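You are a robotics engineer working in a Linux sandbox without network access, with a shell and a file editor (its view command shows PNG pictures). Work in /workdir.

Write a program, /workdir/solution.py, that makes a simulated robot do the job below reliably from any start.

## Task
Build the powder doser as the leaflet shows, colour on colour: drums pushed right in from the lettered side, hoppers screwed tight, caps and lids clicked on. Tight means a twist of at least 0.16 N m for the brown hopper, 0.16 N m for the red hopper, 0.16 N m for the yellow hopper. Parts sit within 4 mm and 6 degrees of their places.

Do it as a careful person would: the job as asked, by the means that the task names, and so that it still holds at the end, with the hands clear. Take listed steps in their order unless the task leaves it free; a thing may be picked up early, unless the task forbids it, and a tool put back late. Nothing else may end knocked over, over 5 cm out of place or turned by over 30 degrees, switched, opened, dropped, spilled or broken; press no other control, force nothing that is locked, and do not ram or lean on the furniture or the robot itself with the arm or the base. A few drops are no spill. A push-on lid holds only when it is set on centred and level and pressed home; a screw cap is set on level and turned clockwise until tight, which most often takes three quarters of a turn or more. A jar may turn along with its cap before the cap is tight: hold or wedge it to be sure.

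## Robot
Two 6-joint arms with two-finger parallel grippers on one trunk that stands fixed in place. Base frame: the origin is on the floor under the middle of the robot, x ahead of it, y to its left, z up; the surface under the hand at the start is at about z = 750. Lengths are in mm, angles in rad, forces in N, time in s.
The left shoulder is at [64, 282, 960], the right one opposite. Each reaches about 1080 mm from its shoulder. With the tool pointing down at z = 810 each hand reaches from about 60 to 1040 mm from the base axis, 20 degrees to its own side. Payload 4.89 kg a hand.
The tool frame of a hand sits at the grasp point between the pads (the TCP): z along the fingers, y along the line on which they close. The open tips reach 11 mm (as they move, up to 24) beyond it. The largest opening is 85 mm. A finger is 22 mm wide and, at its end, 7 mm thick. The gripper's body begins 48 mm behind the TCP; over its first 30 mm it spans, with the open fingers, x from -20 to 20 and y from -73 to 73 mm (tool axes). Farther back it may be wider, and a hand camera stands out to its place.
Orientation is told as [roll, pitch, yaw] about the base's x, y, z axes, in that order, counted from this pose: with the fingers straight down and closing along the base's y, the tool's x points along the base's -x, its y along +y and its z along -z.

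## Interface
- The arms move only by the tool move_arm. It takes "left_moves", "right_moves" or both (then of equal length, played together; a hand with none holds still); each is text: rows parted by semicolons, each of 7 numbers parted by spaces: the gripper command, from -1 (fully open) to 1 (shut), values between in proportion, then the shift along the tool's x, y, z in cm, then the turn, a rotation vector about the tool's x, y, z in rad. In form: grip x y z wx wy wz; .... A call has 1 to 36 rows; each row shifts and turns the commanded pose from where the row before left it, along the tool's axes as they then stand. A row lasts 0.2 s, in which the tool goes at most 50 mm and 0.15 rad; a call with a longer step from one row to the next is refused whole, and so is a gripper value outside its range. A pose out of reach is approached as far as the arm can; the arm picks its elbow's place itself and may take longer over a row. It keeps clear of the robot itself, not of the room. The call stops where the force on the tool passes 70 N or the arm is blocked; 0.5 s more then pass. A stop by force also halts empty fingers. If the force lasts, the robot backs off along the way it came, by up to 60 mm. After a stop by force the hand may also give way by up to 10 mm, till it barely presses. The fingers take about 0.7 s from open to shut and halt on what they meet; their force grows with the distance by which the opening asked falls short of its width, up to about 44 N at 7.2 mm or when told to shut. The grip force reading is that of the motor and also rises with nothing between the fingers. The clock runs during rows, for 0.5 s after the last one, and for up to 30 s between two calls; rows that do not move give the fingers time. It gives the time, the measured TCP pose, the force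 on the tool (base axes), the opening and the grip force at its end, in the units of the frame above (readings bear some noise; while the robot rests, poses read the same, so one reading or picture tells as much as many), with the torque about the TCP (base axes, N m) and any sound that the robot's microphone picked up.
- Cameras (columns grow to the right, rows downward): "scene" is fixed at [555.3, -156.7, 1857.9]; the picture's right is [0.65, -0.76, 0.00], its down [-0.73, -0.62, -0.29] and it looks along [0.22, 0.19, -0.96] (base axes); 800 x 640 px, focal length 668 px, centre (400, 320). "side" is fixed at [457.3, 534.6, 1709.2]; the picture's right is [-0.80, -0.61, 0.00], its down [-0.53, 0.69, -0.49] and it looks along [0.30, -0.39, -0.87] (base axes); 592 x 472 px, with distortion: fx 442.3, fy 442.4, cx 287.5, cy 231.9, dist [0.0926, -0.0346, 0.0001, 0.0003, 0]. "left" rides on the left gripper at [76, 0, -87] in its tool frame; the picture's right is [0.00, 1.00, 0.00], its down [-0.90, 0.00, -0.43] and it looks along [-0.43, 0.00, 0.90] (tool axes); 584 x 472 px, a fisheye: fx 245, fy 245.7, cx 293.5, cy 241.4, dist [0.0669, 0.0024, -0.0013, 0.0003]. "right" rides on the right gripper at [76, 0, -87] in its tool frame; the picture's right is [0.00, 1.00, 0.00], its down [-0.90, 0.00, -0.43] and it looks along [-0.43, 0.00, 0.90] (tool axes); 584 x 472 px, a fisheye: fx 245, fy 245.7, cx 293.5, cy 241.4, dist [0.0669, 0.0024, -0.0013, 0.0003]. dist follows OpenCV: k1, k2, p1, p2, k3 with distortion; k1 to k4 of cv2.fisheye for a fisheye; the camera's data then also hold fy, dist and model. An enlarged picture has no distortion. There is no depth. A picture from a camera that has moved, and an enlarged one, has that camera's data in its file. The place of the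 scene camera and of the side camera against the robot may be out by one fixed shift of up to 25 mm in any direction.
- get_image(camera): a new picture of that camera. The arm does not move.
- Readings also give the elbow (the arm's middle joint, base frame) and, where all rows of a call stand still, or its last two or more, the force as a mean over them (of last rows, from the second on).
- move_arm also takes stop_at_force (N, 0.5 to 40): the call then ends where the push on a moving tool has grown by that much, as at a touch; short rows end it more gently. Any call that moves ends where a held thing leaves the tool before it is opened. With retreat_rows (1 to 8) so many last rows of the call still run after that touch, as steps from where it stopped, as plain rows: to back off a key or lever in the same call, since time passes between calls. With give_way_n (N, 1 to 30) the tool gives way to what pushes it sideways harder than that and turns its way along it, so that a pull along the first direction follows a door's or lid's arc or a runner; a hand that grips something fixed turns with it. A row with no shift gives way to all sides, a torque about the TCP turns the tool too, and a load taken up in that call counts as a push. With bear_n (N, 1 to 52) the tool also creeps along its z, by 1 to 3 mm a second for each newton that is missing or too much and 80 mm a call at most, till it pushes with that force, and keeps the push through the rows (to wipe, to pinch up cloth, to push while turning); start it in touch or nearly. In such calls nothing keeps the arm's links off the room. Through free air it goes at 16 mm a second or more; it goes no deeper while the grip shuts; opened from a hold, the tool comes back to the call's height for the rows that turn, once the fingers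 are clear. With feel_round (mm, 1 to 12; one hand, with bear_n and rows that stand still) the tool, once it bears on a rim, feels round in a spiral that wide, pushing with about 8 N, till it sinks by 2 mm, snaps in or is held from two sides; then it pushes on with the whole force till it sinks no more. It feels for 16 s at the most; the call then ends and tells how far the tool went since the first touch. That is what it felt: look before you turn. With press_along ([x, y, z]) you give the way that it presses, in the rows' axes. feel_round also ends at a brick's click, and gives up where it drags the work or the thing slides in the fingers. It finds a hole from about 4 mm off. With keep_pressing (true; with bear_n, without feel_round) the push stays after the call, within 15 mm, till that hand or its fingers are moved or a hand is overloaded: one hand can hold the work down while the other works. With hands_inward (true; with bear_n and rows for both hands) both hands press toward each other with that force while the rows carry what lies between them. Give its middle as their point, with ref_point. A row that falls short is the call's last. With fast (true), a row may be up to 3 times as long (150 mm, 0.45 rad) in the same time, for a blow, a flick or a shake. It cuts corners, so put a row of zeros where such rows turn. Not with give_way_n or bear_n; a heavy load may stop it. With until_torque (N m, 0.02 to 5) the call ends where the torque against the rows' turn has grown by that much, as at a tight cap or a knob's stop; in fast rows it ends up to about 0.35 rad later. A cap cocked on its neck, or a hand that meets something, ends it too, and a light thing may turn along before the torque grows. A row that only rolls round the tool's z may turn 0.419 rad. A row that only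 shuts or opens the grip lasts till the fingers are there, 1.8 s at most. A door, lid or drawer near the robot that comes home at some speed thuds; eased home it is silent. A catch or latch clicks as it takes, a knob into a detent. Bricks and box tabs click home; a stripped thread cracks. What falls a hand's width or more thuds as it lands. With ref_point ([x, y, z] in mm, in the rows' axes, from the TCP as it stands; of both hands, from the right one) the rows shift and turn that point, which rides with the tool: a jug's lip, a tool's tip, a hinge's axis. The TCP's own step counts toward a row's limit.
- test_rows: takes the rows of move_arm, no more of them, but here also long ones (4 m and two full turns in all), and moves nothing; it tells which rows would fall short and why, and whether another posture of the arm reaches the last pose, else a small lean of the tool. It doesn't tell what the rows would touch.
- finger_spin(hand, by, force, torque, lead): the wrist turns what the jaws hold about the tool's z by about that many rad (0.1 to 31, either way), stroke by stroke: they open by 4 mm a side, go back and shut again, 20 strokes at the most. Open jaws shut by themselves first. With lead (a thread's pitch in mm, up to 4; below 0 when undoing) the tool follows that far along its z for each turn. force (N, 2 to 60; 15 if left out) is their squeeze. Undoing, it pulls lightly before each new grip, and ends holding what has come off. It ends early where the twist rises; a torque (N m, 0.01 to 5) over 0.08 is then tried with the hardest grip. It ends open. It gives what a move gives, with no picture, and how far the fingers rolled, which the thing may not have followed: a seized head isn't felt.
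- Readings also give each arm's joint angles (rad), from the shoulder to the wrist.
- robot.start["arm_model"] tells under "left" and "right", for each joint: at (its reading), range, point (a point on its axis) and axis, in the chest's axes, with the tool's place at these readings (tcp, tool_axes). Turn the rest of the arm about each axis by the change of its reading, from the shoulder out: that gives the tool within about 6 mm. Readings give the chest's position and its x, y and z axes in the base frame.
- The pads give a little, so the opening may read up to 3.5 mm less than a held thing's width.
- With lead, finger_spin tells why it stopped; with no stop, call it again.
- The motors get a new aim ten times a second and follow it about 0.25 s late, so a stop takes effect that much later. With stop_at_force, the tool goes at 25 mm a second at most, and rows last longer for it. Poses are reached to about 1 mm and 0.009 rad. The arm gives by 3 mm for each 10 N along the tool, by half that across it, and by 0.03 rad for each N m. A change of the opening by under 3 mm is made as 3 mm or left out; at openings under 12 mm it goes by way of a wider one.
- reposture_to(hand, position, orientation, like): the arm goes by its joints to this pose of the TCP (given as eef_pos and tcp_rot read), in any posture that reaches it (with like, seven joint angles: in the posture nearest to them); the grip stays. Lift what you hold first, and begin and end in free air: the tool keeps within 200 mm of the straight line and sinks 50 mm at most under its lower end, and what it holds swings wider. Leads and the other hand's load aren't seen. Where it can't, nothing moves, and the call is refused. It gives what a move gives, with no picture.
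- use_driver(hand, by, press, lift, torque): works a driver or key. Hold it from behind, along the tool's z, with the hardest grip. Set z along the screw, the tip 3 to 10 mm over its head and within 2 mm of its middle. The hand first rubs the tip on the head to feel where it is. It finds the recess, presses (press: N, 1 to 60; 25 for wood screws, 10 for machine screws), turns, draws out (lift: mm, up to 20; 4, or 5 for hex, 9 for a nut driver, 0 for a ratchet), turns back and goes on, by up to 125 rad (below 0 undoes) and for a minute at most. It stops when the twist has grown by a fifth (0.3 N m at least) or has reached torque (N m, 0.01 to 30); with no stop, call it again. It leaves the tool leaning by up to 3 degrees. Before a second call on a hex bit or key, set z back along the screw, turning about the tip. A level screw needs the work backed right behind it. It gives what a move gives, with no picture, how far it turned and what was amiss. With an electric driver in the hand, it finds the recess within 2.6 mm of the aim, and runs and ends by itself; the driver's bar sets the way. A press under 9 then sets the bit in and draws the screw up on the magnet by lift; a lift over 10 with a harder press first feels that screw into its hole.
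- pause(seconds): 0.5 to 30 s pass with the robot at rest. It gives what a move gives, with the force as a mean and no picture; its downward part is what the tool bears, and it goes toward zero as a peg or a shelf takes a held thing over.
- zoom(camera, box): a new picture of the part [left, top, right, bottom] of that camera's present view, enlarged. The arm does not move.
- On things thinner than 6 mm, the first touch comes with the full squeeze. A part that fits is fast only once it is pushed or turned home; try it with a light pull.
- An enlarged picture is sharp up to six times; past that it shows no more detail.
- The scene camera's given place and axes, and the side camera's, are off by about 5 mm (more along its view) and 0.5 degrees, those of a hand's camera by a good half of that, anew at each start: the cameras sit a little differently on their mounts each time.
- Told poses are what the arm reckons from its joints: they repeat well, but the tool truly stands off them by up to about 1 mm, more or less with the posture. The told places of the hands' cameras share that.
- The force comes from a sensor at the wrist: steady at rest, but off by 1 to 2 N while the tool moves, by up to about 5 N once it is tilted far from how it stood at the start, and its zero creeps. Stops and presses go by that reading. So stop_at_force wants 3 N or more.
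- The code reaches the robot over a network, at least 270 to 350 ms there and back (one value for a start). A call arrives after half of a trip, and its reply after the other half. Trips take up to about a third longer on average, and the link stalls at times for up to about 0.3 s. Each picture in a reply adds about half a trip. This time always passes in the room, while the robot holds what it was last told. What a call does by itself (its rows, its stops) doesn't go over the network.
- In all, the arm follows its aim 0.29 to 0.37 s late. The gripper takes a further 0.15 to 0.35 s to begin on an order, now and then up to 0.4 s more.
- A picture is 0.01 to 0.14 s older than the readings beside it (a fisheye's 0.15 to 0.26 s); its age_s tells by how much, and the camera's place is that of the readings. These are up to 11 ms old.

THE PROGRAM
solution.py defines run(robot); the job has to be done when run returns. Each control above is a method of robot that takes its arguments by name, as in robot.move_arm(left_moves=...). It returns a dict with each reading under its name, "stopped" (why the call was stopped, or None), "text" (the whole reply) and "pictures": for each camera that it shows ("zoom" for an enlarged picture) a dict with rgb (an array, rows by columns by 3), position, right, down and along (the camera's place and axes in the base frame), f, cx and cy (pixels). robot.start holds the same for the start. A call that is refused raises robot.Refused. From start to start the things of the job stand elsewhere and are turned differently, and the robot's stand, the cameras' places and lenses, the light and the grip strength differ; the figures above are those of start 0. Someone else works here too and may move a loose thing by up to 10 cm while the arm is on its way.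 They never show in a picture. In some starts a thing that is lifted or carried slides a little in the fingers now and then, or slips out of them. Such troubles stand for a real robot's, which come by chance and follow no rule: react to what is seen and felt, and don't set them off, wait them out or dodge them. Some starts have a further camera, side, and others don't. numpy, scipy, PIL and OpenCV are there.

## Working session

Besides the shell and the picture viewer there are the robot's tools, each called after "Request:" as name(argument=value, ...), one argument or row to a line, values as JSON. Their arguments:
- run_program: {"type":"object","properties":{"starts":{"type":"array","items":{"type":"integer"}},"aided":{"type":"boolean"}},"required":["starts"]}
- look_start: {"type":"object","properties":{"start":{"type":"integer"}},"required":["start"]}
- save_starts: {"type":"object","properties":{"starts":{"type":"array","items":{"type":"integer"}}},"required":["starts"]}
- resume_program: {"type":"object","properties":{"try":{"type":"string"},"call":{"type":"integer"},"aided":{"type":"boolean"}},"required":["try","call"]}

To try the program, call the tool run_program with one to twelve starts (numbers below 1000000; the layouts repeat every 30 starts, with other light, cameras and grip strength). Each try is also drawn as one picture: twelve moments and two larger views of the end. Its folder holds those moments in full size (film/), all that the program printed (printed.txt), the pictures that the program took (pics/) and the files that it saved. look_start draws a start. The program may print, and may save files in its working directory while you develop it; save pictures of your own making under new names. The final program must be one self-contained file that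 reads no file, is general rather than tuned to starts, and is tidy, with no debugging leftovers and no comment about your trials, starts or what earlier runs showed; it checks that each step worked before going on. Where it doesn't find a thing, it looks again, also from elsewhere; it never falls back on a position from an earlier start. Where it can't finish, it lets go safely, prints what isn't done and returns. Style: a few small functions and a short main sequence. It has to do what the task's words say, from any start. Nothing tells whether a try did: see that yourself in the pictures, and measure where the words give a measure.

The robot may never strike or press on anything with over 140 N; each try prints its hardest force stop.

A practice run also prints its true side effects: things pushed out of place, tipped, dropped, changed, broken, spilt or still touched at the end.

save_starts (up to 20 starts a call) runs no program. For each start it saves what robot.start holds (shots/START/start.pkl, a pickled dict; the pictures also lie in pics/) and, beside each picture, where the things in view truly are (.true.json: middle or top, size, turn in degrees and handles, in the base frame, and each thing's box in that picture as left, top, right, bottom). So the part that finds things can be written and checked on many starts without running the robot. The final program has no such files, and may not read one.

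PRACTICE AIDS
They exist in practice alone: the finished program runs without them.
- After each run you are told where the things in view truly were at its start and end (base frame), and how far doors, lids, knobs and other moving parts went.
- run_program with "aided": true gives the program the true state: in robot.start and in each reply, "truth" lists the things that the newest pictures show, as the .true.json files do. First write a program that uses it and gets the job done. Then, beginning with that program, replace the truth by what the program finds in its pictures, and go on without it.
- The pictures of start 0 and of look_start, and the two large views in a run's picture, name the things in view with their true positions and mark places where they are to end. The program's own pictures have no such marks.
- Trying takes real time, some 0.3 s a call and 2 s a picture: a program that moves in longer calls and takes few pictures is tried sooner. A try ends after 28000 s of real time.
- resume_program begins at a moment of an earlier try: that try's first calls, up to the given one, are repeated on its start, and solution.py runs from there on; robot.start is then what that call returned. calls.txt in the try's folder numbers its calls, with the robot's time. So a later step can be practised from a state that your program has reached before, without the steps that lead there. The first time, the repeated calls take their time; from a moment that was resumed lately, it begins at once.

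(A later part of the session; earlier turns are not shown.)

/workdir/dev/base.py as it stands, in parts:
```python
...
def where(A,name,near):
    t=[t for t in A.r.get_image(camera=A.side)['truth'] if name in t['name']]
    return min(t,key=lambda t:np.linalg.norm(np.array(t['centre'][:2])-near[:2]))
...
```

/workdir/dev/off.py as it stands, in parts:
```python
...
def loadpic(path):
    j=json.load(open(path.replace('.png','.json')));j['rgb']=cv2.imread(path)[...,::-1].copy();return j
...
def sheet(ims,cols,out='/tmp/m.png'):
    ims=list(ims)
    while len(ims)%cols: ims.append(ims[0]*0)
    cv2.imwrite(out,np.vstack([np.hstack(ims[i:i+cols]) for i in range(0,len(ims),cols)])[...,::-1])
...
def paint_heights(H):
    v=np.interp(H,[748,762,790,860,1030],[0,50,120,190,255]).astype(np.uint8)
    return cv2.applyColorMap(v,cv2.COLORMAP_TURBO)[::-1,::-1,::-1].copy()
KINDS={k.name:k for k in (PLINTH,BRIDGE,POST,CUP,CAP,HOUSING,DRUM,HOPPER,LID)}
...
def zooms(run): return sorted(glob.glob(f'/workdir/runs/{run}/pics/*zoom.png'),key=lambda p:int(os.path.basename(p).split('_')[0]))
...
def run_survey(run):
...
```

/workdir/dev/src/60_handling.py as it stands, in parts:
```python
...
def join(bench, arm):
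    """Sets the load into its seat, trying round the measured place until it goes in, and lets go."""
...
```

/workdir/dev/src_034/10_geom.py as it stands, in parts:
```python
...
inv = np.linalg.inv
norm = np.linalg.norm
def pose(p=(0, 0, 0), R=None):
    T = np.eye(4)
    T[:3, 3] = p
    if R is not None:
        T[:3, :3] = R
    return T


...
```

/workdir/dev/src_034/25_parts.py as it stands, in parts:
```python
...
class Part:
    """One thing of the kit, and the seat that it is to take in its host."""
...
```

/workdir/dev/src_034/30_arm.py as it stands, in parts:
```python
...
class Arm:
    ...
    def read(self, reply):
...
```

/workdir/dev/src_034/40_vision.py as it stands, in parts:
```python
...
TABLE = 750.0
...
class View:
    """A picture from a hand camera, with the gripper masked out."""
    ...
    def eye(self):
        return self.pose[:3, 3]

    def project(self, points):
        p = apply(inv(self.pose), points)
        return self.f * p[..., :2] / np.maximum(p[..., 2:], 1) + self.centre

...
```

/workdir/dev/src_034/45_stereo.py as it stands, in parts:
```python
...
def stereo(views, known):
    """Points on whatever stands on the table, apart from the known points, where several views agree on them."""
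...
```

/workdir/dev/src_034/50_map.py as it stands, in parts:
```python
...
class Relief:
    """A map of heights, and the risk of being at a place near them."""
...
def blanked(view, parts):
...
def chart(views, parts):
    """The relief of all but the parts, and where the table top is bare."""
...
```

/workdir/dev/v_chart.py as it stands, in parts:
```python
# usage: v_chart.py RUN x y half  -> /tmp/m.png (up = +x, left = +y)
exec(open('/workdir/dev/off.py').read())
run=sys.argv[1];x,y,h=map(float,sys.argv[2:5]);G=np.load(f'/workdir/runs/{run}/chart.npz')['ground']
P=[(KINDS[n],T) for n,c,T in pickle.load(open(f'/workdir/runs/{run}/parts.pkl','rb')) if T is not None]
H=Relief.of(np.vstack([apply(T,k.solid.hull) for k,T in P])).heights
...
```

Request:
run_program(
  starts=[0,2,4,8,11,12,18,19],
  aided=true,
)

```text
start 0: the program ran to its end; ended at 74 s after 62 calls; force stops 0; side effects: none; picture: runs/039_start0/film.png
truly, at the start (base frame, mm): doser plinth middle [864.0, 52.0, 758.0], turned -90.0 degrees; doser bridge middle [989.0, 56.0, 758.0], turned -91.0 degrees; beech upright middle [955.0, 265.0, 813.0], turned -90.0 degrees; beech upright middle [955.0, -165.0, 813.0], turned -90.0 degrees; portion cup middle [730.0, 295.0, 778.0], turned 104.0 degrees; brown valve housing middle [736.0, 109.0, 779.0], turned 140.0 degrees; dosing drum middle [723.0, 388.0, 770.0], turned -118.0 degrees; portion cup middle [1005.0, 339.0, 774.0], turned 64.0 degrees; red valve housing middle [692.0, -148.0, 779.0], turned -174.0 degrees; dosing drum middle [693.0, -233.0, 762.0], turned -166.0 degrees; portion cup middle [694.0, -18.0, 768.0], turned -156.0 degrees; yellow valve housing middle [684.0, -405.0, 779.0], turned -105.0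 degrees; dosing drum middle [755.0, -295.0, 776.0], turned -90.0 degrees; black locking cap middle [1018.0, 406.0, 758.0], turned 152.0 degrees; black locking cap middle [904.0, -237.0, 768.0], turned -69.0 degrees; brown hopper middle [1086.0, 485.0, 778.0], turned -175.0 degrees
truly, at the end (base frame, mm): doser plinth middle [864.0, 52.0, 758.0], turned -90.0 degrees; doser bridge middle [989.0, 56.0, 758.0], turned -91.0 degrees; beech upright middle [955.0, 265.0, 813.0], turned -90.0 degrees; beech upright middle [955.0, -165.0, 813.0], turned -90.0 degrees; portion cup middle [730.0, 295.0, 778.0], turned 104.0 degrees; brown valve housing middle [736.0, 109.0, 779.0], turned 140.0 degrees; dosing drum middle [723.0, 388.0, 770.0], turned -118.0 degrees; portion cup middle [1005.0, 339.0, 774.0], turned 64.0 degrees; red valve housing middle [692.0, -148.0, 779.0], turned -174.0 degrees; dosing drum middle [693.0, -233.0, 762.0], turned -166.0 degrees; portion cup middle [694.0, -18.0, 768.0], turned -156.0 degrees; yellow valve housing middle [684.0, -405.0, 779.0], turned -105.0 degrees; dosing drum middle [755.0, -295.0, 776.0], turned -90.0 degrees; black locking cap middle [1018.0, 406.0, 758.0], turned 152.0 degrees; black locking cap middle [904.0, -237.0, 768.0], turned -69.0 degrees; brown hopper middle [1086.0, 485.0, 778.0], turned -175.0 degrees

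start 2: the program ran to its end; ended at 77 s after 62 calls; force stops 0; side effects: none; picture: runs/039_start2/film.png
truly, at the start (base frame, mm): doser plinth middle [833.0, -54.0, 758.0], turned -88.0 degrees; doser bridge middle [968.0, -53.0, 758.0], turned -93.0 degrees; beech upright middle [946.0, 168.0, 813.0], turned -93.0 degrees; beech upright middle [955.0, -265.0, 813.0], turned -90.0 degrees; portion cup middle [692.0, 152.0, 773.0], turned 56.0 degrees; brown valve housing middle [880.0, 162.0, 789.0], turned 98.0 degrees; dosing drum middle [751.0, 273.0, 776.0], turned -93.0 degrees; portion cup middle [966.0, 234.0, 778.0], turned 101.0 degrees; red valve housing middle [666.0, -456.0, 779.0], turned 15.0 degrees; dosing drum middle [653.0, -316.0, 762.0], turned -177.0 degrees; portion cup middle [679.0, -183.0, 768.0], turned -65.0 degrees; yellow valve housing middle [1024.0, -344.0, 779.0], turned 168.0 degrees; dosing drum middle [679.0, -365.0, 762.0], turned -42.0 degrees; black locking cap middle [899.0, 341.0, 768.0], turned -118.0 degrees; black locking cap middle [905.0, -362.0, 768.0], turned -163.0 degrees; brown hopper middle [1086.0, 393.0, 778.0], turned 14.0 degrees
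truly, at the end (base frame, mm): doser plinth middle [833.0, -54.0, 758.0], turned -88.0 degrees; doser bridge middle [968.0, -53.0, 758.0], turned -93.0 degrees; beech upright middle [946.0, 168.0, 813.0], turned -93.0 degrees; beech upright middle [955.0, -265.0, 813.0], turned -90.0 degrees; portion cup middle [692.0, 152.0, 773.0], turned 56.0 degrees; brown valve housing middle [880.0, 162.0, 789.0], turned 98.0 degrees; dosing drum middle [751.0, 273.0, 776.0], turned -93.0 degrees; portion cup middle [966.0, 234.0, 778.0], turned 101.0 degrees; red valve housing middle [666.0, -456.0, 779.0], turned 15.0 degrees; dosing drum middle [653.0, -316.0, 762.0], turned -177.0 degrees; portion cup middle [679.0, -183.0, 768.0], turned -65.0 degrees; yellow valve housing middle [1024.0, -344.0, 779.0], turned 168.0 degrees; dosing drum middle [679.0, -365.0, 762.0], turned -42.0 degrees; black locking cap middle [899.0, 341.0, 768.0], turned -118.0 degrees; black locking cap middle [905.0, -362.0, 768.0], turned -163.0 degrees; brown hopper middle [1086.0, 393.0, 778.0], turned 14.0 degrees

start 4: the program ran to its end; ended at 75 s after 62 calls; force stops 0; side effects: none; picture: runs/039_start4/film.png
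truly, at the start (base frame, mm): doser plinth middle [845.0, 50.0, 758.0], turned -90.0 degrees; doser bridge middle [963.0, 52.0, 758.0], turned -89.0 degrees; beech upright middle [955.0, 265.0, 813.0], turned -90.0 degrees; beech upright middle [955.0, -165.0, 813.0], turned -90.0 degrees; portion cup middle [729.0, 182.0, 768.0], turned 24.0 degrees; brown valve housing middle [706.0, 53.0, 779.0], turned 129.0 degrees; dosing drum middle [778.0, 314.0, 772.0], turned -59.0 degrees; portion cup middle [975.0, 531.0, 768.0], turned 83.0 degrees; red valve housing middle [690.0, -129.0, 779.0], turned -124.0 degrees; dosing drum middle [766.0, -151.0, 772.0], turned -146.0 degrees; portion cup middle [665.0, -317.0, 768.0], turned 91.0 degrees; yellow valve housing middle [748.0, -436.0, 779.0], turned -22.0 degrees; dosing drum middle [755.0, -295.0, 776.0], turned -90.0 degrees; black locking cap middle [981.0, 397.0, 768.0], turned -123.0 degrees; black locking cap middle [1054.0, -240.0, 758.0], turned 125.0 degrees; brown hopper middle [870.0, 517.0, 780.0], turned 135.0 degrees
truly, at the end (base frame, mm): doser plinth middle [845.0, 50.0, 758.0], turned -90.0 degrees; doser bridge middle [963.0, 52.0, 758.0], turned -89.0 degrees; beech upright middle [955.0, 265.0, 813.0], turned -90.0 degrees; beech upright middle [955.0, -165.0, 813.0], turned -90.0 degrees; portion cup middle [729.0, 182.0, 768.0], turned 24.0 degrees; brown valve housing middle [706.0, 53.0, 779.0], turned 129.0 degrees; dosing drum middle [778.0, 314.0, 772.0], turned -59.0 degrees; portion cup middle [975.0, 531.0, 768.0], turned 83.0 degrees; red valve housing middle [690.0, -129.0, 779.0], turned -124.0 degrees; dosing drum middle [766.0, -151.0, 772.0], turned -146.0 degrees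; portion cup middle [665.0, -317.0, 768.0], turned 91.0 degrees; yellow valve housing middle [748.0, -436.0, 779.0], turned -22.0 degrees; dosing drum middle [755.0, -295.0, 776.0], turned -90.0 degrees; black locking cap middle [981.0, 397.0, 768.0], turned -123.0 degrees; black locking cap middle [1054.0, -240.0, 758.0], turned 125.0 degrees; brown hopper middle [870.0, 517.0, 780.0], turned 135.0 degrees

start 8: the program ran to its end; ended at 71 s after 62 calls; force stops 0; side effects: none; picture: runs/039_start8/film.png
truly, at the start (base frame, mm): doser plinth middle [745.0, 100.0, 758.0], turned -90.0 degrees; doser bridge middle [874.0, 89.0, 758.0], turned -88.0 degrees; beech upright middle [829.0, 310.0, 813.0], turned -94.0 degrees; beech upright middle [855.0, -115.0, 813.0], turned -90.0 degrees; portion cup middle [617.0, 71.0, 768.0], turned -124.0 degrees; brown valve housing middle [594.0, 169.0, 779.0], turned -20.0 degrees; dosing drum middle [537.0, 470.0, 762.0], turned 111.0 degrees; portion cup middle [686.0, 329.0, 778.0], turned 152.0 degrees; red valve housing middle [576.0, -31.0, 779.0], turned -111.0 degrees; dosing drum middle [555.0, -180.0, 762.0], turned -165.0 degrees; portion cup middle [684.0, -136.0, 778.0], turned -180.0 degrees; yellow valve housing middle [767.0, -353.0, 779.0], turned 89.0 degrees; dosing drum middle [655.0, -245.0, 776.0], turned -90.0 degrees; black locking cap middle [837.0, 433.0, 768.0], turned -94.0 degrees; black locking cap middle [781.0, -145.0, 768.0], turned -100.0 degrees; brown hopper middle [797.0, 523.0, 788.0], turned 116.0 degrees
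truly, at the end (base frame, mm): doser plinth middle [745.0, 100.0, 758.0], turned -90.0 degrees; doser bridge middle [874.0, 89.0, 758.0], turned -88.0 degrees; beech upright middle [829.0, 310.0, 813.0], turned -94.0 degrees; beech upright middle [855.0, -115.0, 813.0], turned -90.0 degrees; portion cup middle [617.0, 71.0, 768.0], turned -124.0 degrees; brown valve housing middle [594.0, 169.0, 779.0], turned -20.0 degrees; dosing drum middle [537.0, 470.0, 762.0], turned 111.0 degrees; portion cup middle [686.0, 329.0, 778.0], turned 152.0 degrees; red valve housing middle [576.0, -31.0, 779.0], turned -111.0 degrees; dosing drum middle [555.0, -180.0, 762.0], turned -165.0 degrees; portion cup middle [684.0, -136.0, 778.0], turned -180.0 degrees; yellow valve housing middle [767.0, -353.0, 779.0], turned 89.0 degrees; dosing drum middle [655.0, -245.0, 776.0], turned -90.0 degrees; black locking cap middle [837.0, 433.0, 768.0], turned -94.0 degrees; black locking cap middle [781.0, -145.0, 768.0], turned -100.0 degrees; brown hopper middle [797.0, 523.0, 788.0], turned 116.0 degrees

start 11: the program ran to its end; ended at 76 s after 62 calls; force stops 0; side effects: none; picture: runs/039_start11/film.png
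truly, at the start (base frame, mm): doser plinth middle [724.0, 103.0, 758.0], turned -87.0 degrees; doser bridge middle [871.0, 100.0, 758.0], turned -89.0 degrees; beech upright middle [855.0, 315.0, 813.0], turned -90.0 degrees; beech upright middle [863.0, -110.0, 813.0], turned -90.0 degrees; portion cup middle [590.0, 189.0, 768.0], turned 57.0 degrees; brown valve housing middle [931.0, 486.0, 779.0], turned -89.0 degrees; dosing drum middle [656.0, 410.0, 776.0], turned -90.0 degrees; portion cup middle [622.0, 589.0, 768.0], turned -148.0 degrees; red valve housing middle [555.0, -273.0, 779.0], turned -79.0 degrees; dosing drum middle [574.0, -139.0, 762.0], turned 8.0 degrees; portion cup middle [630.0, -388.0, 768.0], turned 45.0 degrees; yellow valve housing middle [616.0, -20.0, 779.0], turned 164.0 degrees; dosing drum middle [664.0, -240.0, 776.0], turned -90.0 degrees; black locking cap middle [887.0, 419.0, 768.0], turned 20.0 degrees; black locking cap middle [789.0, -188.0, 768.0], turned -150.0 degrees; brown hopper middle [829.0, 565.0, 778.0], turned 111.0 degrees
truly, at the end (base frame, mm): doser plinth middle [724.0, 103.0, 758.0], turned -87.0 degrees; doser bridge middle [871.0, 100.0, 758.0], turned -89.0 degrees; beech upright middle [855.0, 315.0, 813.0], turned -90.0 degrees; beech upright middle [863.0, -110.0, 813.0], turned -90.0 degrees; portion cup middle [590.0, 189.0, 768.0], turned 57.0 degrees; brown valve housing middle [931.0, 486.0, 779.0], turned -89.0 degrees; dosing drum middle [656.0, 410.0, 776.0], turned -90.0 degrees; portion cup middle [622.0, 589.0, 768.0], turned -148.0 degrees; red valve housing middle [555.0, -273.0, 779.0], turned -79.0 degrees; dosing drum middle [574.0, -139.0, 762.0], turned 8.0 degrees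; portion cup middle [630.0, -388.0, 768.0], turned 45.0 degrees; yellow valve housing middle [616.0, -20.0, 779.0], turned 164.0 degrees; dosing drum middle [664.0, -240.0, 776.0], turned -90.0 degrees; black locking cap middle [887.0, 419.0, 768.0], turned 20.0 degrees; black locking cap middle [789.0, -188.0, 768.0], turned -150.0 degrees; brown hopper middle [829.0, 565.0, 778.0], turned 111.0 degrees

start 12: the program ran to its end; ended at 74 s after 62 calls; force stops 0; side effects: none; picture: runs/039_start12/film.png
truly, at the start (base frame, mm): doser plinth middle [798.0, 45.0, 758.0], turned -87.0 degrees; doser bridge middle [925.0, 50.0, 758.0], turned -90.0 degrees; beech upright middle [905.0, 265.0, 813.0], turned -90.0 degrees; beech upright middle [905.0, -165.0, 813.0], turned -90.0 degrees; portion cup middle [650.0, 243.0, 773.0], turned 126.0 degrees; brown valve housing middle [910.0, 318.0, 789.0], turned 43.0 degrees; dosing drum middle [719.0, 412.0, 772.0], turned 68.0 degrees; portion cup middle [775.0, 510.0, 773.0], turned 23.0 degrees; red valve housing middle [1008.0, -234.0, 779.0], turned 144.0 degrees; dosing drum middle [613.0, -213.0, 762.0], turned 17.0 degrees; portion cup middle [639.0, 50.0, 768.0], turned 87.0 degrees; yellow valve housing middle [624.0, -127.0, 779.0], turned 46.0 degrees; dosing drum middle [705.0, -295.0, 776.0], turned -90.0 degrees; black locking cap middle [872.0, 393.0, 768.0], turned 105.0 degrees; black locking cap middle [849.0, -158.0, 768.0], turned 114.0 degrees; brown hopper middle [1036.0, 473.0, 778.0], turned -165.0 degrees
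truly, at the end (base frame, mm): doser plinth middle [798.0, 45.0, 758.0], turned -87.0 degrees; doser bridge middle [925.0, 50.0, 758.0], turned -90.0 degrees; beech upright middle [905.0, 265.0, 813.0], turned -90.0 degrees; beech upright middle [905.0, -165.0, 813.0], turned -90.0 degrees; portion cup middle [650.0, 243.0, 773.0], turned 126.0 degrees; brown valve housing middle [910.0, 318.0, 789.0], turned 43.0 degrees; dosing drum middle [719.0, 412.0, 772.0], turned 68.0 degrees; portion cup middle [775.0, 510.0, 773.0], turned 23.0 degrees; red valve housing middle [1008.0, -234.0, 779.0], turned 144.0 degrees; dosing drum middle [613.0, -213.0, 762.0], turned 17.0 degrees; portion cup middle [639.0, 50.0, 768.0], turned 87.0 degrees; yellow valve housing middle [624.0, -127.0, 779.0], turned 46.0 degrees; dosing drum middle [705.0, -295.0, 776.0], turned -90.0 degrees; black locking cap middle [872.0, 393.0, 768.0], turned 105.0 degrees; black locking cap middle [849.0, -158.0, 768.0], turned 114.0 degrees; brown hopper middle [1036.0, 473.0, 778.0], turned -165.0 degrees

start 18: the program ran to its end; ended at 75 s after 62 calls; force stops 0; side effects: none; picture: runs/039_start18/film.png
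truly, at the start (base frame, mm): doser plinth middle [782.0, 103.0, 758.0], turned -88.0 degrees; doser bridge middle [921.0, 112.0, 758.0], turned -90.0 degrees; beech upright middle [905.0, 315.0, 813.0], turned -90.0 degrees; beech upright middle [905.0, -115.0, 813.0], turned -90.0 degrees; portion cup middle [627.0, 216.0, 768.0], turned -122.0 degrees; brown valve housing middle [875.0, 385.0, 789.0], turned 86.0 degrees; dosing drum middle [705.0, 410.0, 776.0], turned -90.0 degrees; portion cup middle [629.0, 309.0, 768.0], turned 108.0 degrees; red valve housing middle [613.0, -266.0, 779.0], turned -50.0 degrees; dosing drum middle [704.0, -153.0, 772.0], turned -165.0 degrees; portion cup middle [613.0, -170.0, 768.0], turned -47.0 degrees; yellow valve housing middle [675.0, -61.0, 779.0], turned -7.0 degrees; dosing drum middle [705.0, -245.0, 776.0], turned -90.0 degrees; black locking cap middle [953.0, 425.0, 758.0], turned -79.0 degrees; black locking cap middle [935.0, -190.0, 768.0], turned 159.0 degrees; brown hopper middle [992.0, 497.0, 778.0], turned 92.0 degrees
truly, at the end (base frame, mm): doser plinth middle [782.0, 103.0, 758.0], turned -88.0 degrees; doser bridge middle [921.0, 112.0, 758.0], turned -90.0 degrees; beech upright middle [905.0, 315.0, 813.0], turned -90.0 degrees; beech upright middle [905.0, -115.0, 813.0], turned -90.0 degrees; portion cup middle [627.0, 216.0, 768.0], turned -122.0 degrees; brown valve housing middle [875.0, 385.0, 789.0], turned 86.0 degrees; dosing drum middle [705.0, 410.0, 776.0], turned -90.0 degrees; portion cup middle [629.0, 309.0, 768.0], turned 108.0 degrees; red valve housing middle [613.0, -266.0, 779.0], turned -50.0 degrees; dosing drum middle [704.0, -153.0, 772.0], turned -165.0 degrees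; portion cup middle [613.0, -170.0, 768.0], turned -47.0 degrees; yellow valve housing middle [675.0, -61.0, 779.0], turned -7.0 degrees; dosing drum middle [705.0, -245.0, 776.0], turned -90.0 degrees; black locking cap middle [953.0, 425.0, 758.0], turned -79.0 degrees; brown hopper middle [992.0, 497.0, 778.0], turned 92.0 degrees; brown hopper lid middle [686.0, 565.0, 765.0], turned 31.0 degrees

start 19: the program ran to its end; ended at 79 s after 62 calls; force stops 0; side effects: none; picture: runs/039_start19/film.png
truly, at the start (base frame, mm): doser plinth middle [851.0, -43.0, 758.0], turned -92.0 degrees; doser bridge middle [965.0, -33.0, 758.0], turned -89.0 degrees; beech upright middle [953.0, 178.0, 813.0], turned -88.0 degrees; beech upright middle [949.0, -258.0, 813.0], turned -90.0 degrees; portion cup middle [704.0, 39.0, 768.0], turned -115.0 degrees; brown valve housing middle [1030.0, 338.0, 779.0], turned -2.0 degrees; dosing drum middle [760.0, 222.0, 772.0], turned 32.0 degrees; portion cup middle [684.0, 129.0, 768.0], turned -109.0 degrees; red valve housing middle [741.0, -531.0, 779.0], turned 123.0 degrees; dosing drum middle [678.0, -271.0, 762.0], turned -19.0 degrees; portion cup middle [796.0, -308.0, 778.0], turned -50.0 degrees; yellow valve housing middle [923.0, -402.0, 789.0], turned 1.0 degrees; dosing drum middle [679.0, -360.0, 762.0], turned -10.0 degrees; black locking cap middle [1028.0, 272.0, 758.0], turned 44.0 degrees; black locking cap middle [893.0, -253.0, 768.0], turned -40.0 degrees; brown hopper middle [944.0, 425.0, 778.0], turned 95.0 degrees
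truly, at the end (base frame, mm): doser plinth middle [851.0, -43.0, 758.0], turned -92.0 degrees; doser bridge middle [965.0, -33.0, 758.0], turned -89.0 degrees; beech upright middle [953.0, 178.0, 813.0], turned -88.0 degrees; beech upright middle [949.0, -258.0, 813.0], turned -90.0 degrees; portion cup middle [704.0, 39.0, 768.0], turned -115.0 degrees; brown valve housing middle [1030.0, 338.0, 779.0], turned -2.0 degrees; dosing drum middle [760.0, 222.0, 772.0], turned 32.0 degrees; portion cup middle [684.0, 129.0, 768.0], turned -109.0 degrees; red valve housing middle [741.0, -531.0, 779.0], turned 123.0 degrees; dosing drum middle [678.0, -271.0, 762.0], turned -19.0 degrees; portion cup middle [796.0, -308.0, 778.0], turned -50.0 degrees; yellow valve housing middle [923.0, -402.0, 789.0], turned 1.0 degrees; dosing drum middle [679.0, -360.0, 762.0], turned -10.0 degrees; black locking cap middle [1028.0, 272.0, 758.0], turned 44.0 degrees; black locking cap middle [893.0, -253.0, 768.0], turned -40.0 degrees; brown hopper middle [944.0, 425.0, 778.0], turned 95.0 degrees
```

```bash
cd /workdir; export OMP_NUM_THREADS=1
cat > dev/t_stereo.py <<'E'
exec(open('/workdir/dev/off.py').read())
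DS=[0,2,4,8,11,12,18,19]
def data(s):
    run=os.path.basename(os.path.dirname(sorted(glob.glob(f'/workdir/runs/03[34]_start{s}/chart.npz'))[-1]))
    sv=run_survey(run);cam=sv[0].camera
    dense=[View(loadpic(f),cam,85) for f in zooms(f'039_start{s}')]
    dense=[dense[:10],dense[10:20][::-1],dense[20:]]
    parts=[]
    for n,c,T in pickle.load(open(f'/workdir/runs/{run}/parts.pkl','rb')):
        if T is not None: p=Part(KINDS[n],c);p.pose=T;parts.append(p)
    return sv,dense,parts
def pic(H,label='',k=2):
    o=cv2.resize(paint_heights(H[250:500,520:820]),None,fx=k,fy=k,interpolation=cv2.INTER_NEAREST);cv2.putText(o,str(label),(4,16),0,.6,(255,255,255),2);return o
E
python - <<'E'
exec(open('/workdir/dev/t_stereo.py').read())
ims=[]
for s in (11,4,0):
    sv,d,parts=data(s);known=np.vstack([p.hull for p in parts])
    for name,vs in (('old',sv[:16]),('zig',sv[:16]+d[0][1::2]+d[1][::2]),('all',sv[:8]+d[0]+d[1]+d[2])):
        t=time.time();c=stereo([blanked(v,parts) for v in vs],known);print(s,name,len(c),time.time()-t)
        ims.append(pic(Relief.of(c).heights,f'{s} {name}'))
sheet(ims,3)
E
```

```text
11 old 14483 2.983825206756592
11 zig 35163 5.214144468307495
11 all 63261 8.258211374282837
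4 old 11479 2.887434244155884
4 zig 26637 4.883443593978882
4 all 50485 7.62013053894043
0 old 10693 3.032534599304199
0 zig 25337 5.036437511444092
0 all 48252 7.930224657058716
```

View /tmp/m.png

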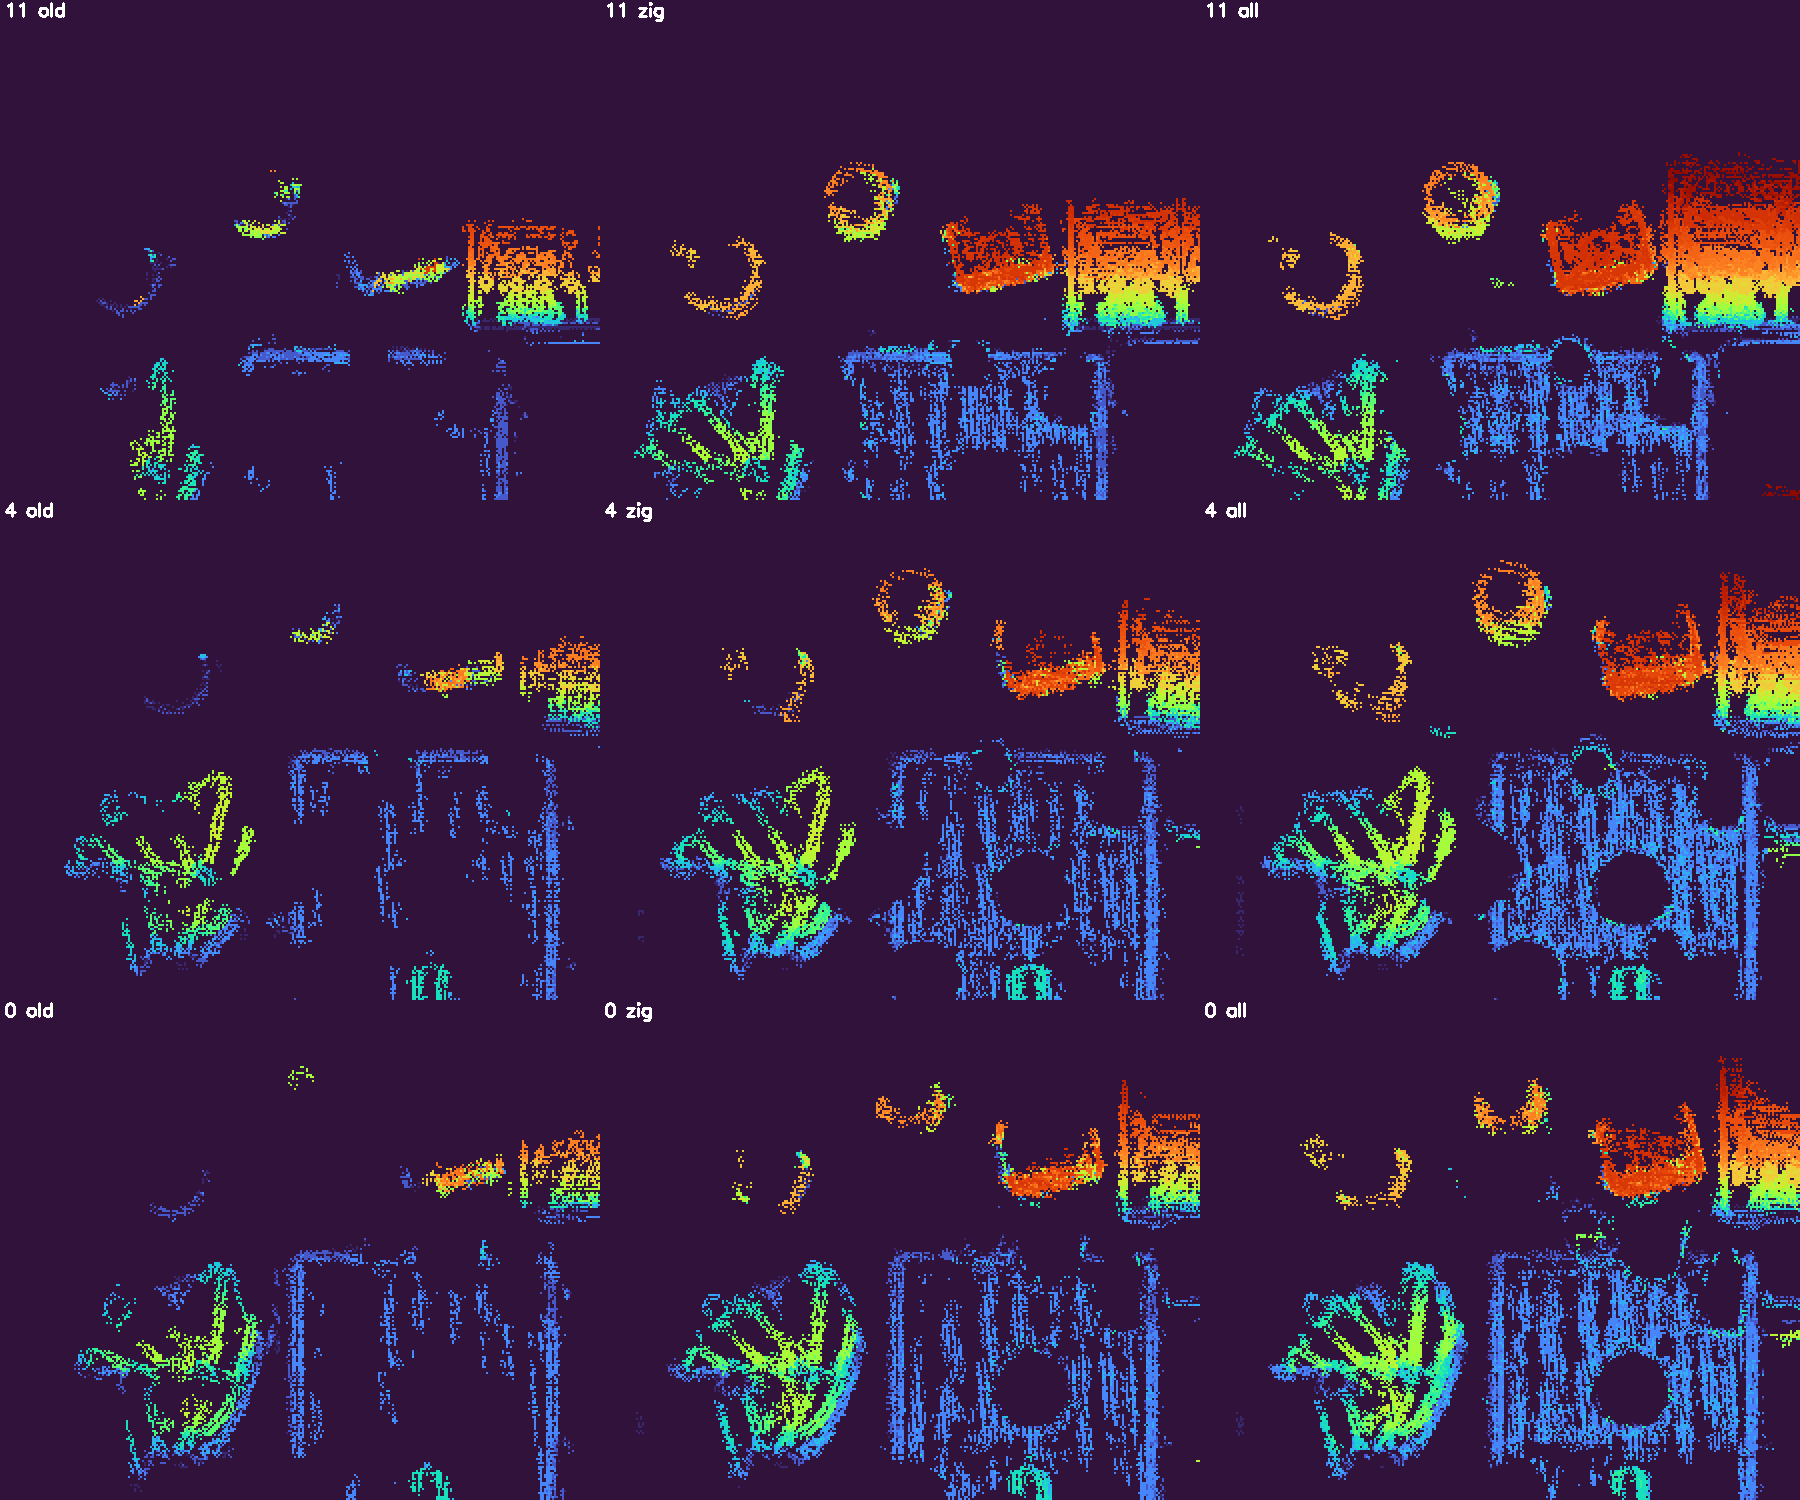

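```bash
cd /workdir; export OMP_NUM_THREADS=1; python - <<'E'
exec(open('/workdir/dev/t_stereo.py').read())
ims=[]
for s in DS:
    sv,d,parts=data(s);known=np.vstack([p.hull for p in parts]);out=[]
    for name,vs in (('01',d[0][1::2]+d[1][::2]),('10',d[1][1::2]+d[0][::2]),('12',d[1][::2]+d[2][1::2]),('21',d[2][::2]+d[1][1::2]),('1',d[1]),('1+2',d[1]+d[2][1::2]),('1+0',d[1]+d[0][1::2])):
        c=stereo([blanked(v,parts) for v in sv[:16]+vs],known);H=Relief.of(c).heights
        y0=parts[0].pose[1,3];x0=parts[1].pose[0,3]
        Yg=Relief.CORNER[1]+2*np.arange(850);Xg=Relief.CORNER[0]+2*np.arange(550)
        T=H>825
        out.append('%s: %d %d %d ph%d'%(name,T[:,Yg>y0+510].sum(),T[:,(Yg>y0+380)&(Yg<y0+510)].sum(),T[:,(Yg>y0+230)&(Yg<y0+380)].sum(),(H>778)[Xg<x0+25][:,Yg<y0+420].sum()))
    print(s,' | '.join(out),flush=True)
E
```

```text
0 01: 87 153 597 ph0 | 10: 132 182 581 ph0 | 12: 137 170 860 ph0 | 21: 91 196 890 ph0 | 1: 60 122 833 ph0 | 1+2: 96 175 1005 ph0 | 1+0: 52 147 850 ph0
2 01: 234 213 586 ph0 | 10: 213 194 618 ph0 | 12: 287 175 845 ph0 | 21: 253 213 782 ph0 | 1: 179 107 711 ph0 | 1+2: 269 179 932 ph0 | 1+0: 241 200 801 ph0
4 01: 134 196 642 ph0 | 10: 98 254 631 ph3 | 12: 157 169 921 ph0 | 21: 75 206 886 ph0 | 1: 63 142 837 ph0 | 1+2: 151 182 1069 ph0 | 1+0: 73 168 899 ph0
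8 01: 260 173 1021 ph0 | 10: 241 291 1010 ph0 | 12: 273 190 1016 ph0 | 21: 217 216 1065 ph0 | 1: 242 126 986 ph0 | 1+2: 257 199 1137 ph0 | 1+0: 278 167 1139 ph0
11 01: 295 239 1001 ph0 | 10: 199 322 982 ph0 | 12: 285 243 1026 ph0 | 21: 206 228 1032 ph0 | 1: 194 170 973 ph0 | 1+2: 249 226 1147 ph0 | 1+0: 275 249 1129 ph0
12 01: 217 222 879 ph0 | 10: 198 269 762 ph0 | 12: 237 242 796 ph0 | 21: 167 263 722 ph0 | 1: 157 154 763 ph0 | 1+2: 192 214 923 ph0 | 1+0: 194 228 1001 ph0
18 01: 190 206 840 ph0 | 10: 164 195 834 ph0 | 12: 176 176 877 ph0 | 21: 175 150 876 ph0 | 1: 158 93 828 ph0 | 1+2: 181 173 957 ph0 | 1+0: 202 131 1012 ph0
19 01: 203 112 656 ph0 | 10: 197 119 645 ph0 | 12: 231 162 811 ph0 | 21: 192 126 812 ph0 | 1: 106 52 734 ph0 | 1+2: 219 174 887 ph0 | 1+0: 195 109 812 ph0
```

```bash
cd /workdir; export OMP_NUM_THREADS=1; python - <<'E'
exec(open('/workdir/dev/t_stereo.py').read())
out={}
for s in DS:
    sv,d,parts=data(s);known=np.vstack([p.hull for p in parts])
    out[s]=[stereo([blanked(v,parts) for v in sv[:16]+vs],known) for vs in (d[1][::2]+d[2][1::2],d[1][::2]+d[2][1::2]+d[0][1::2])],Relief.of(known).heights
pickle.dump(out,open('/tmp/clouds.pkl','wb'))
E
cat > /tmp/v.py <<'E'
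exec(open('/workdir/dev/t_stereo.py').read())
out=pickle.load(open('/tmp/clouds.pkl','rb'));ims=[]
def behind(heights):
    tall = cv2.morphologyEx(np.where(heights > TABLE + 85, heights, 0), cv2.MORPH_CLOSE, np.ones((13, 13)))
    tall = cv2.morphologyEx(tall, cv2.MORPH_OPEN, np.ones((1, 3)))
    for _ in range(50):
        tall[1:] = np.maximum(tall[1:], (tall[:-1] + 2 * Relief.CELL) * (tall[:-1] > 0))
    return np.minimum(tall, TABLE + 280)
for s,(cs,P) in out.items():
    for c in cs:
        things = cv2.morphologyEx(Relief.of(c).heights, cv2.MORPH_CLOSE, np.ones((5, 5)));things[things < TABLE + 18] = 0
        ims.append(pic(np.maximum(np.maximum(things,behind(things)),np.minimum(P,762)),s,1.5))
sheet(ims,4)
E
python /tmp/v.py
```

```text
(no output)
```

View /tmp/m.png

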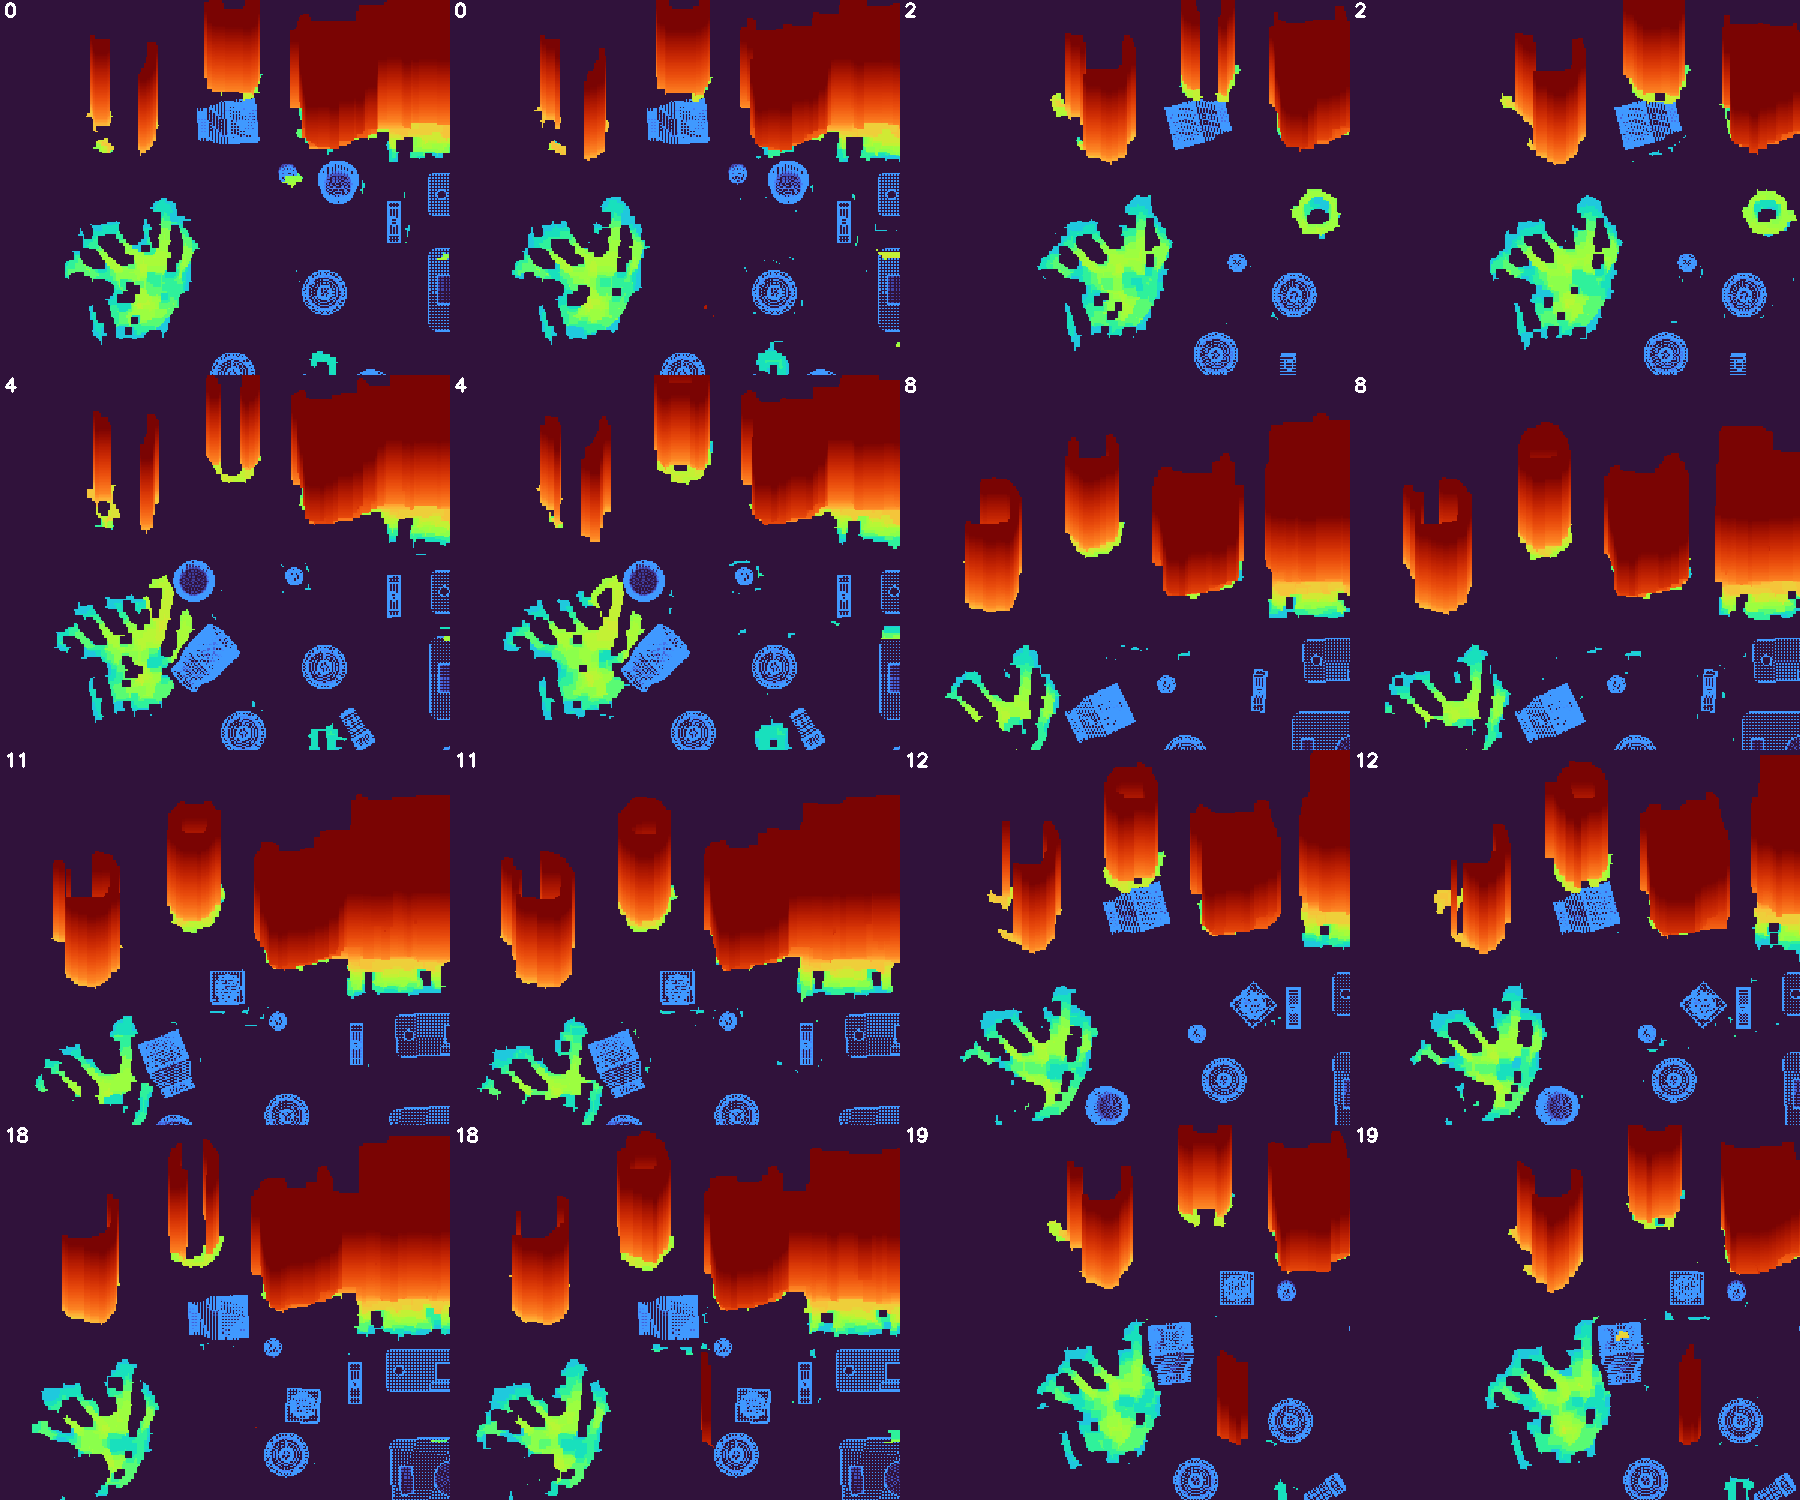

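```bash
cd /workdir; export OMP_NUM_THREADS=1; cp -r dev/src dev/src_039; cat > dev/src/45_stereo.py <<'E'
def grain(view):
    """A small copy of a view that keeps only its local contrast, and the power of that."""
    small = cv2.resize(view.image, None, fx=0.25, fy=0.25, interpolation=cv2.INTER_AREA) / view.white
    logs = np.log(small + 0.15).astype(np.float32)
    detail = logs - cv2.GaussianBlur(logs, (0, 0), 2.0)
    power = cv2.blur(np.sum(detail ** 2, -1), (5, 5)) + 0.0008
    return np.dstack([detail, power]) * cv2.erode(view.free, np.ones((17, 17)), borderValue=1)[2::4, 2::4, None]


def sweep(view, others, grains):
    """For each pixel of a view's grain, the height at which the other views agree with it; 0 where that is unclear."""
    def lens(v, z):
        K = np.array([[v.f, 0, v.centre[0] - 1.5], [0, v.f, v.centre[1] - 1.5], [0, 0, 4]])
        return K @ inv(v.pose)[:3] @ np.array([[1, 0, 0], [0, 1, 0], [0, 0, z], [0, 0, 1]])

    own, heights, scores = grains[view], np.arange(TABLE - 30, TABLE + 280, 5.0), []
    for z in heights:
        seen = [cv2.warpPerspective(grains[v], lens(view, z) @ inv(lens(v, z)), own.shape[1::-1]) for v in others]
        alike = [cv2.blur(cv2.transform(own * s, np.array([[2.0, 2, 2, 0]])), (5, 5)) / (own + s + 1e-4)[..., 3]
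                 for s in seen]
        scores.append(np.sort(alike, 0)[-3:].mean(0))
    scores = np.array(scores)
    level, best = scores.argmax(0), scores.max(0)
    rival = np.where(np.abs(np.arange(len(heights))[:, None, None] - level) > 3, scores, 0).max(0)
    slope = sum(np.sum(np.gradient(own[..., :3], axis=k) ** 2, -1) for k in (0, 1))
    return heights[level] * ((best > 0.4) & (best > rival + 0.1) & (slope > cv2.blur(slope, (5, 5))))


def cloud_of(view, heights):
    rows, columns = np.nonzero(heights)
    rays = np.c_[(np.c_[columns, rows] * 4 + 1.5 - view.centre) / view.f, np.ones(len(rows))] @ view.pose[:3, :3].T
    return view.eye + rays * ((heights[rows, columns] - view.eye[2]) / rays[:, 2])[:, None]


def sees_past(view, heights, points):
    """Which points lie in front of what a view has found there."""
    found = np.pad(cv2.dilate(heights, np.ones((5, 5))), 1)
    columns, rows = np.clip(np.rint((view.project(points) + 2.5) / 4), 0, np.subtract(found.shape[::-1], 1)).T
    height = found[rows.astype(int), columns.astype(int)]
    return (height > 0) & (height < points[:, 2] - 15)


def stereo(views, known):
    """Points on whatever stands on the table, apart from the known points, where several views agree on them."""
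    grains = {view: grain(view) for view in views}
    sweeps = {view: sweep(view, sorted(views, key=lambda v: norm(v.eye - view.eye))[1:6], grains) for view in views}
    clouds = [cloud_of(*swept) for swept in sweeps.items()]
    points, flat = np.vstack(clouds), [1, 1, 0.4]
    votes = sum(np.isfinite(cKDTree(cloud).query(points, distance_upper_bound=6)[0]) for cloud in clouds if len(cloud))
    vetoes = sum(sees_past(*swept, points) for swept in sweeps.items())
    unknown = cKDTree(known * flat).query(points * flat, distance_upper_bound=9)[0] > 8
    points = points[(votes >= np.maximum(vetoes, 2)) & unknown]
    tree = cKDTree(points)
    near, far = (tree.query_ball_point(points, radius, return_length=True) for radius in (8, 25))
    return points[(near >= 6) & (far >= 50)]


E
python - <<'E'
exec(open('/workdir/dev/t_stereo.py').read())
out={}
for s in DS:
    sv,d,parts=data(s);known=np.vstack([p.hull for p in parts]);B=lambda vs:[blanked(v,parts) for v in vs]
    a=stereo(B(sv),known);b=stereo(B(sv[8:16]+d[1][::2]+d[2][1::2]+d[0][1::2]),known)
    out[s]=[np.vstack([a,b[b[:,2]>TABLE+50]]),stereo(B(sv+d[1][::2]+d[2][1::2]+d[0][1::2]),known)],Relief.of(known).heights
pickle.dump(out,open('/tmp/clouds.pkl','wb'))
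E
python /tmp/v.py
```

```text
(no output)
```

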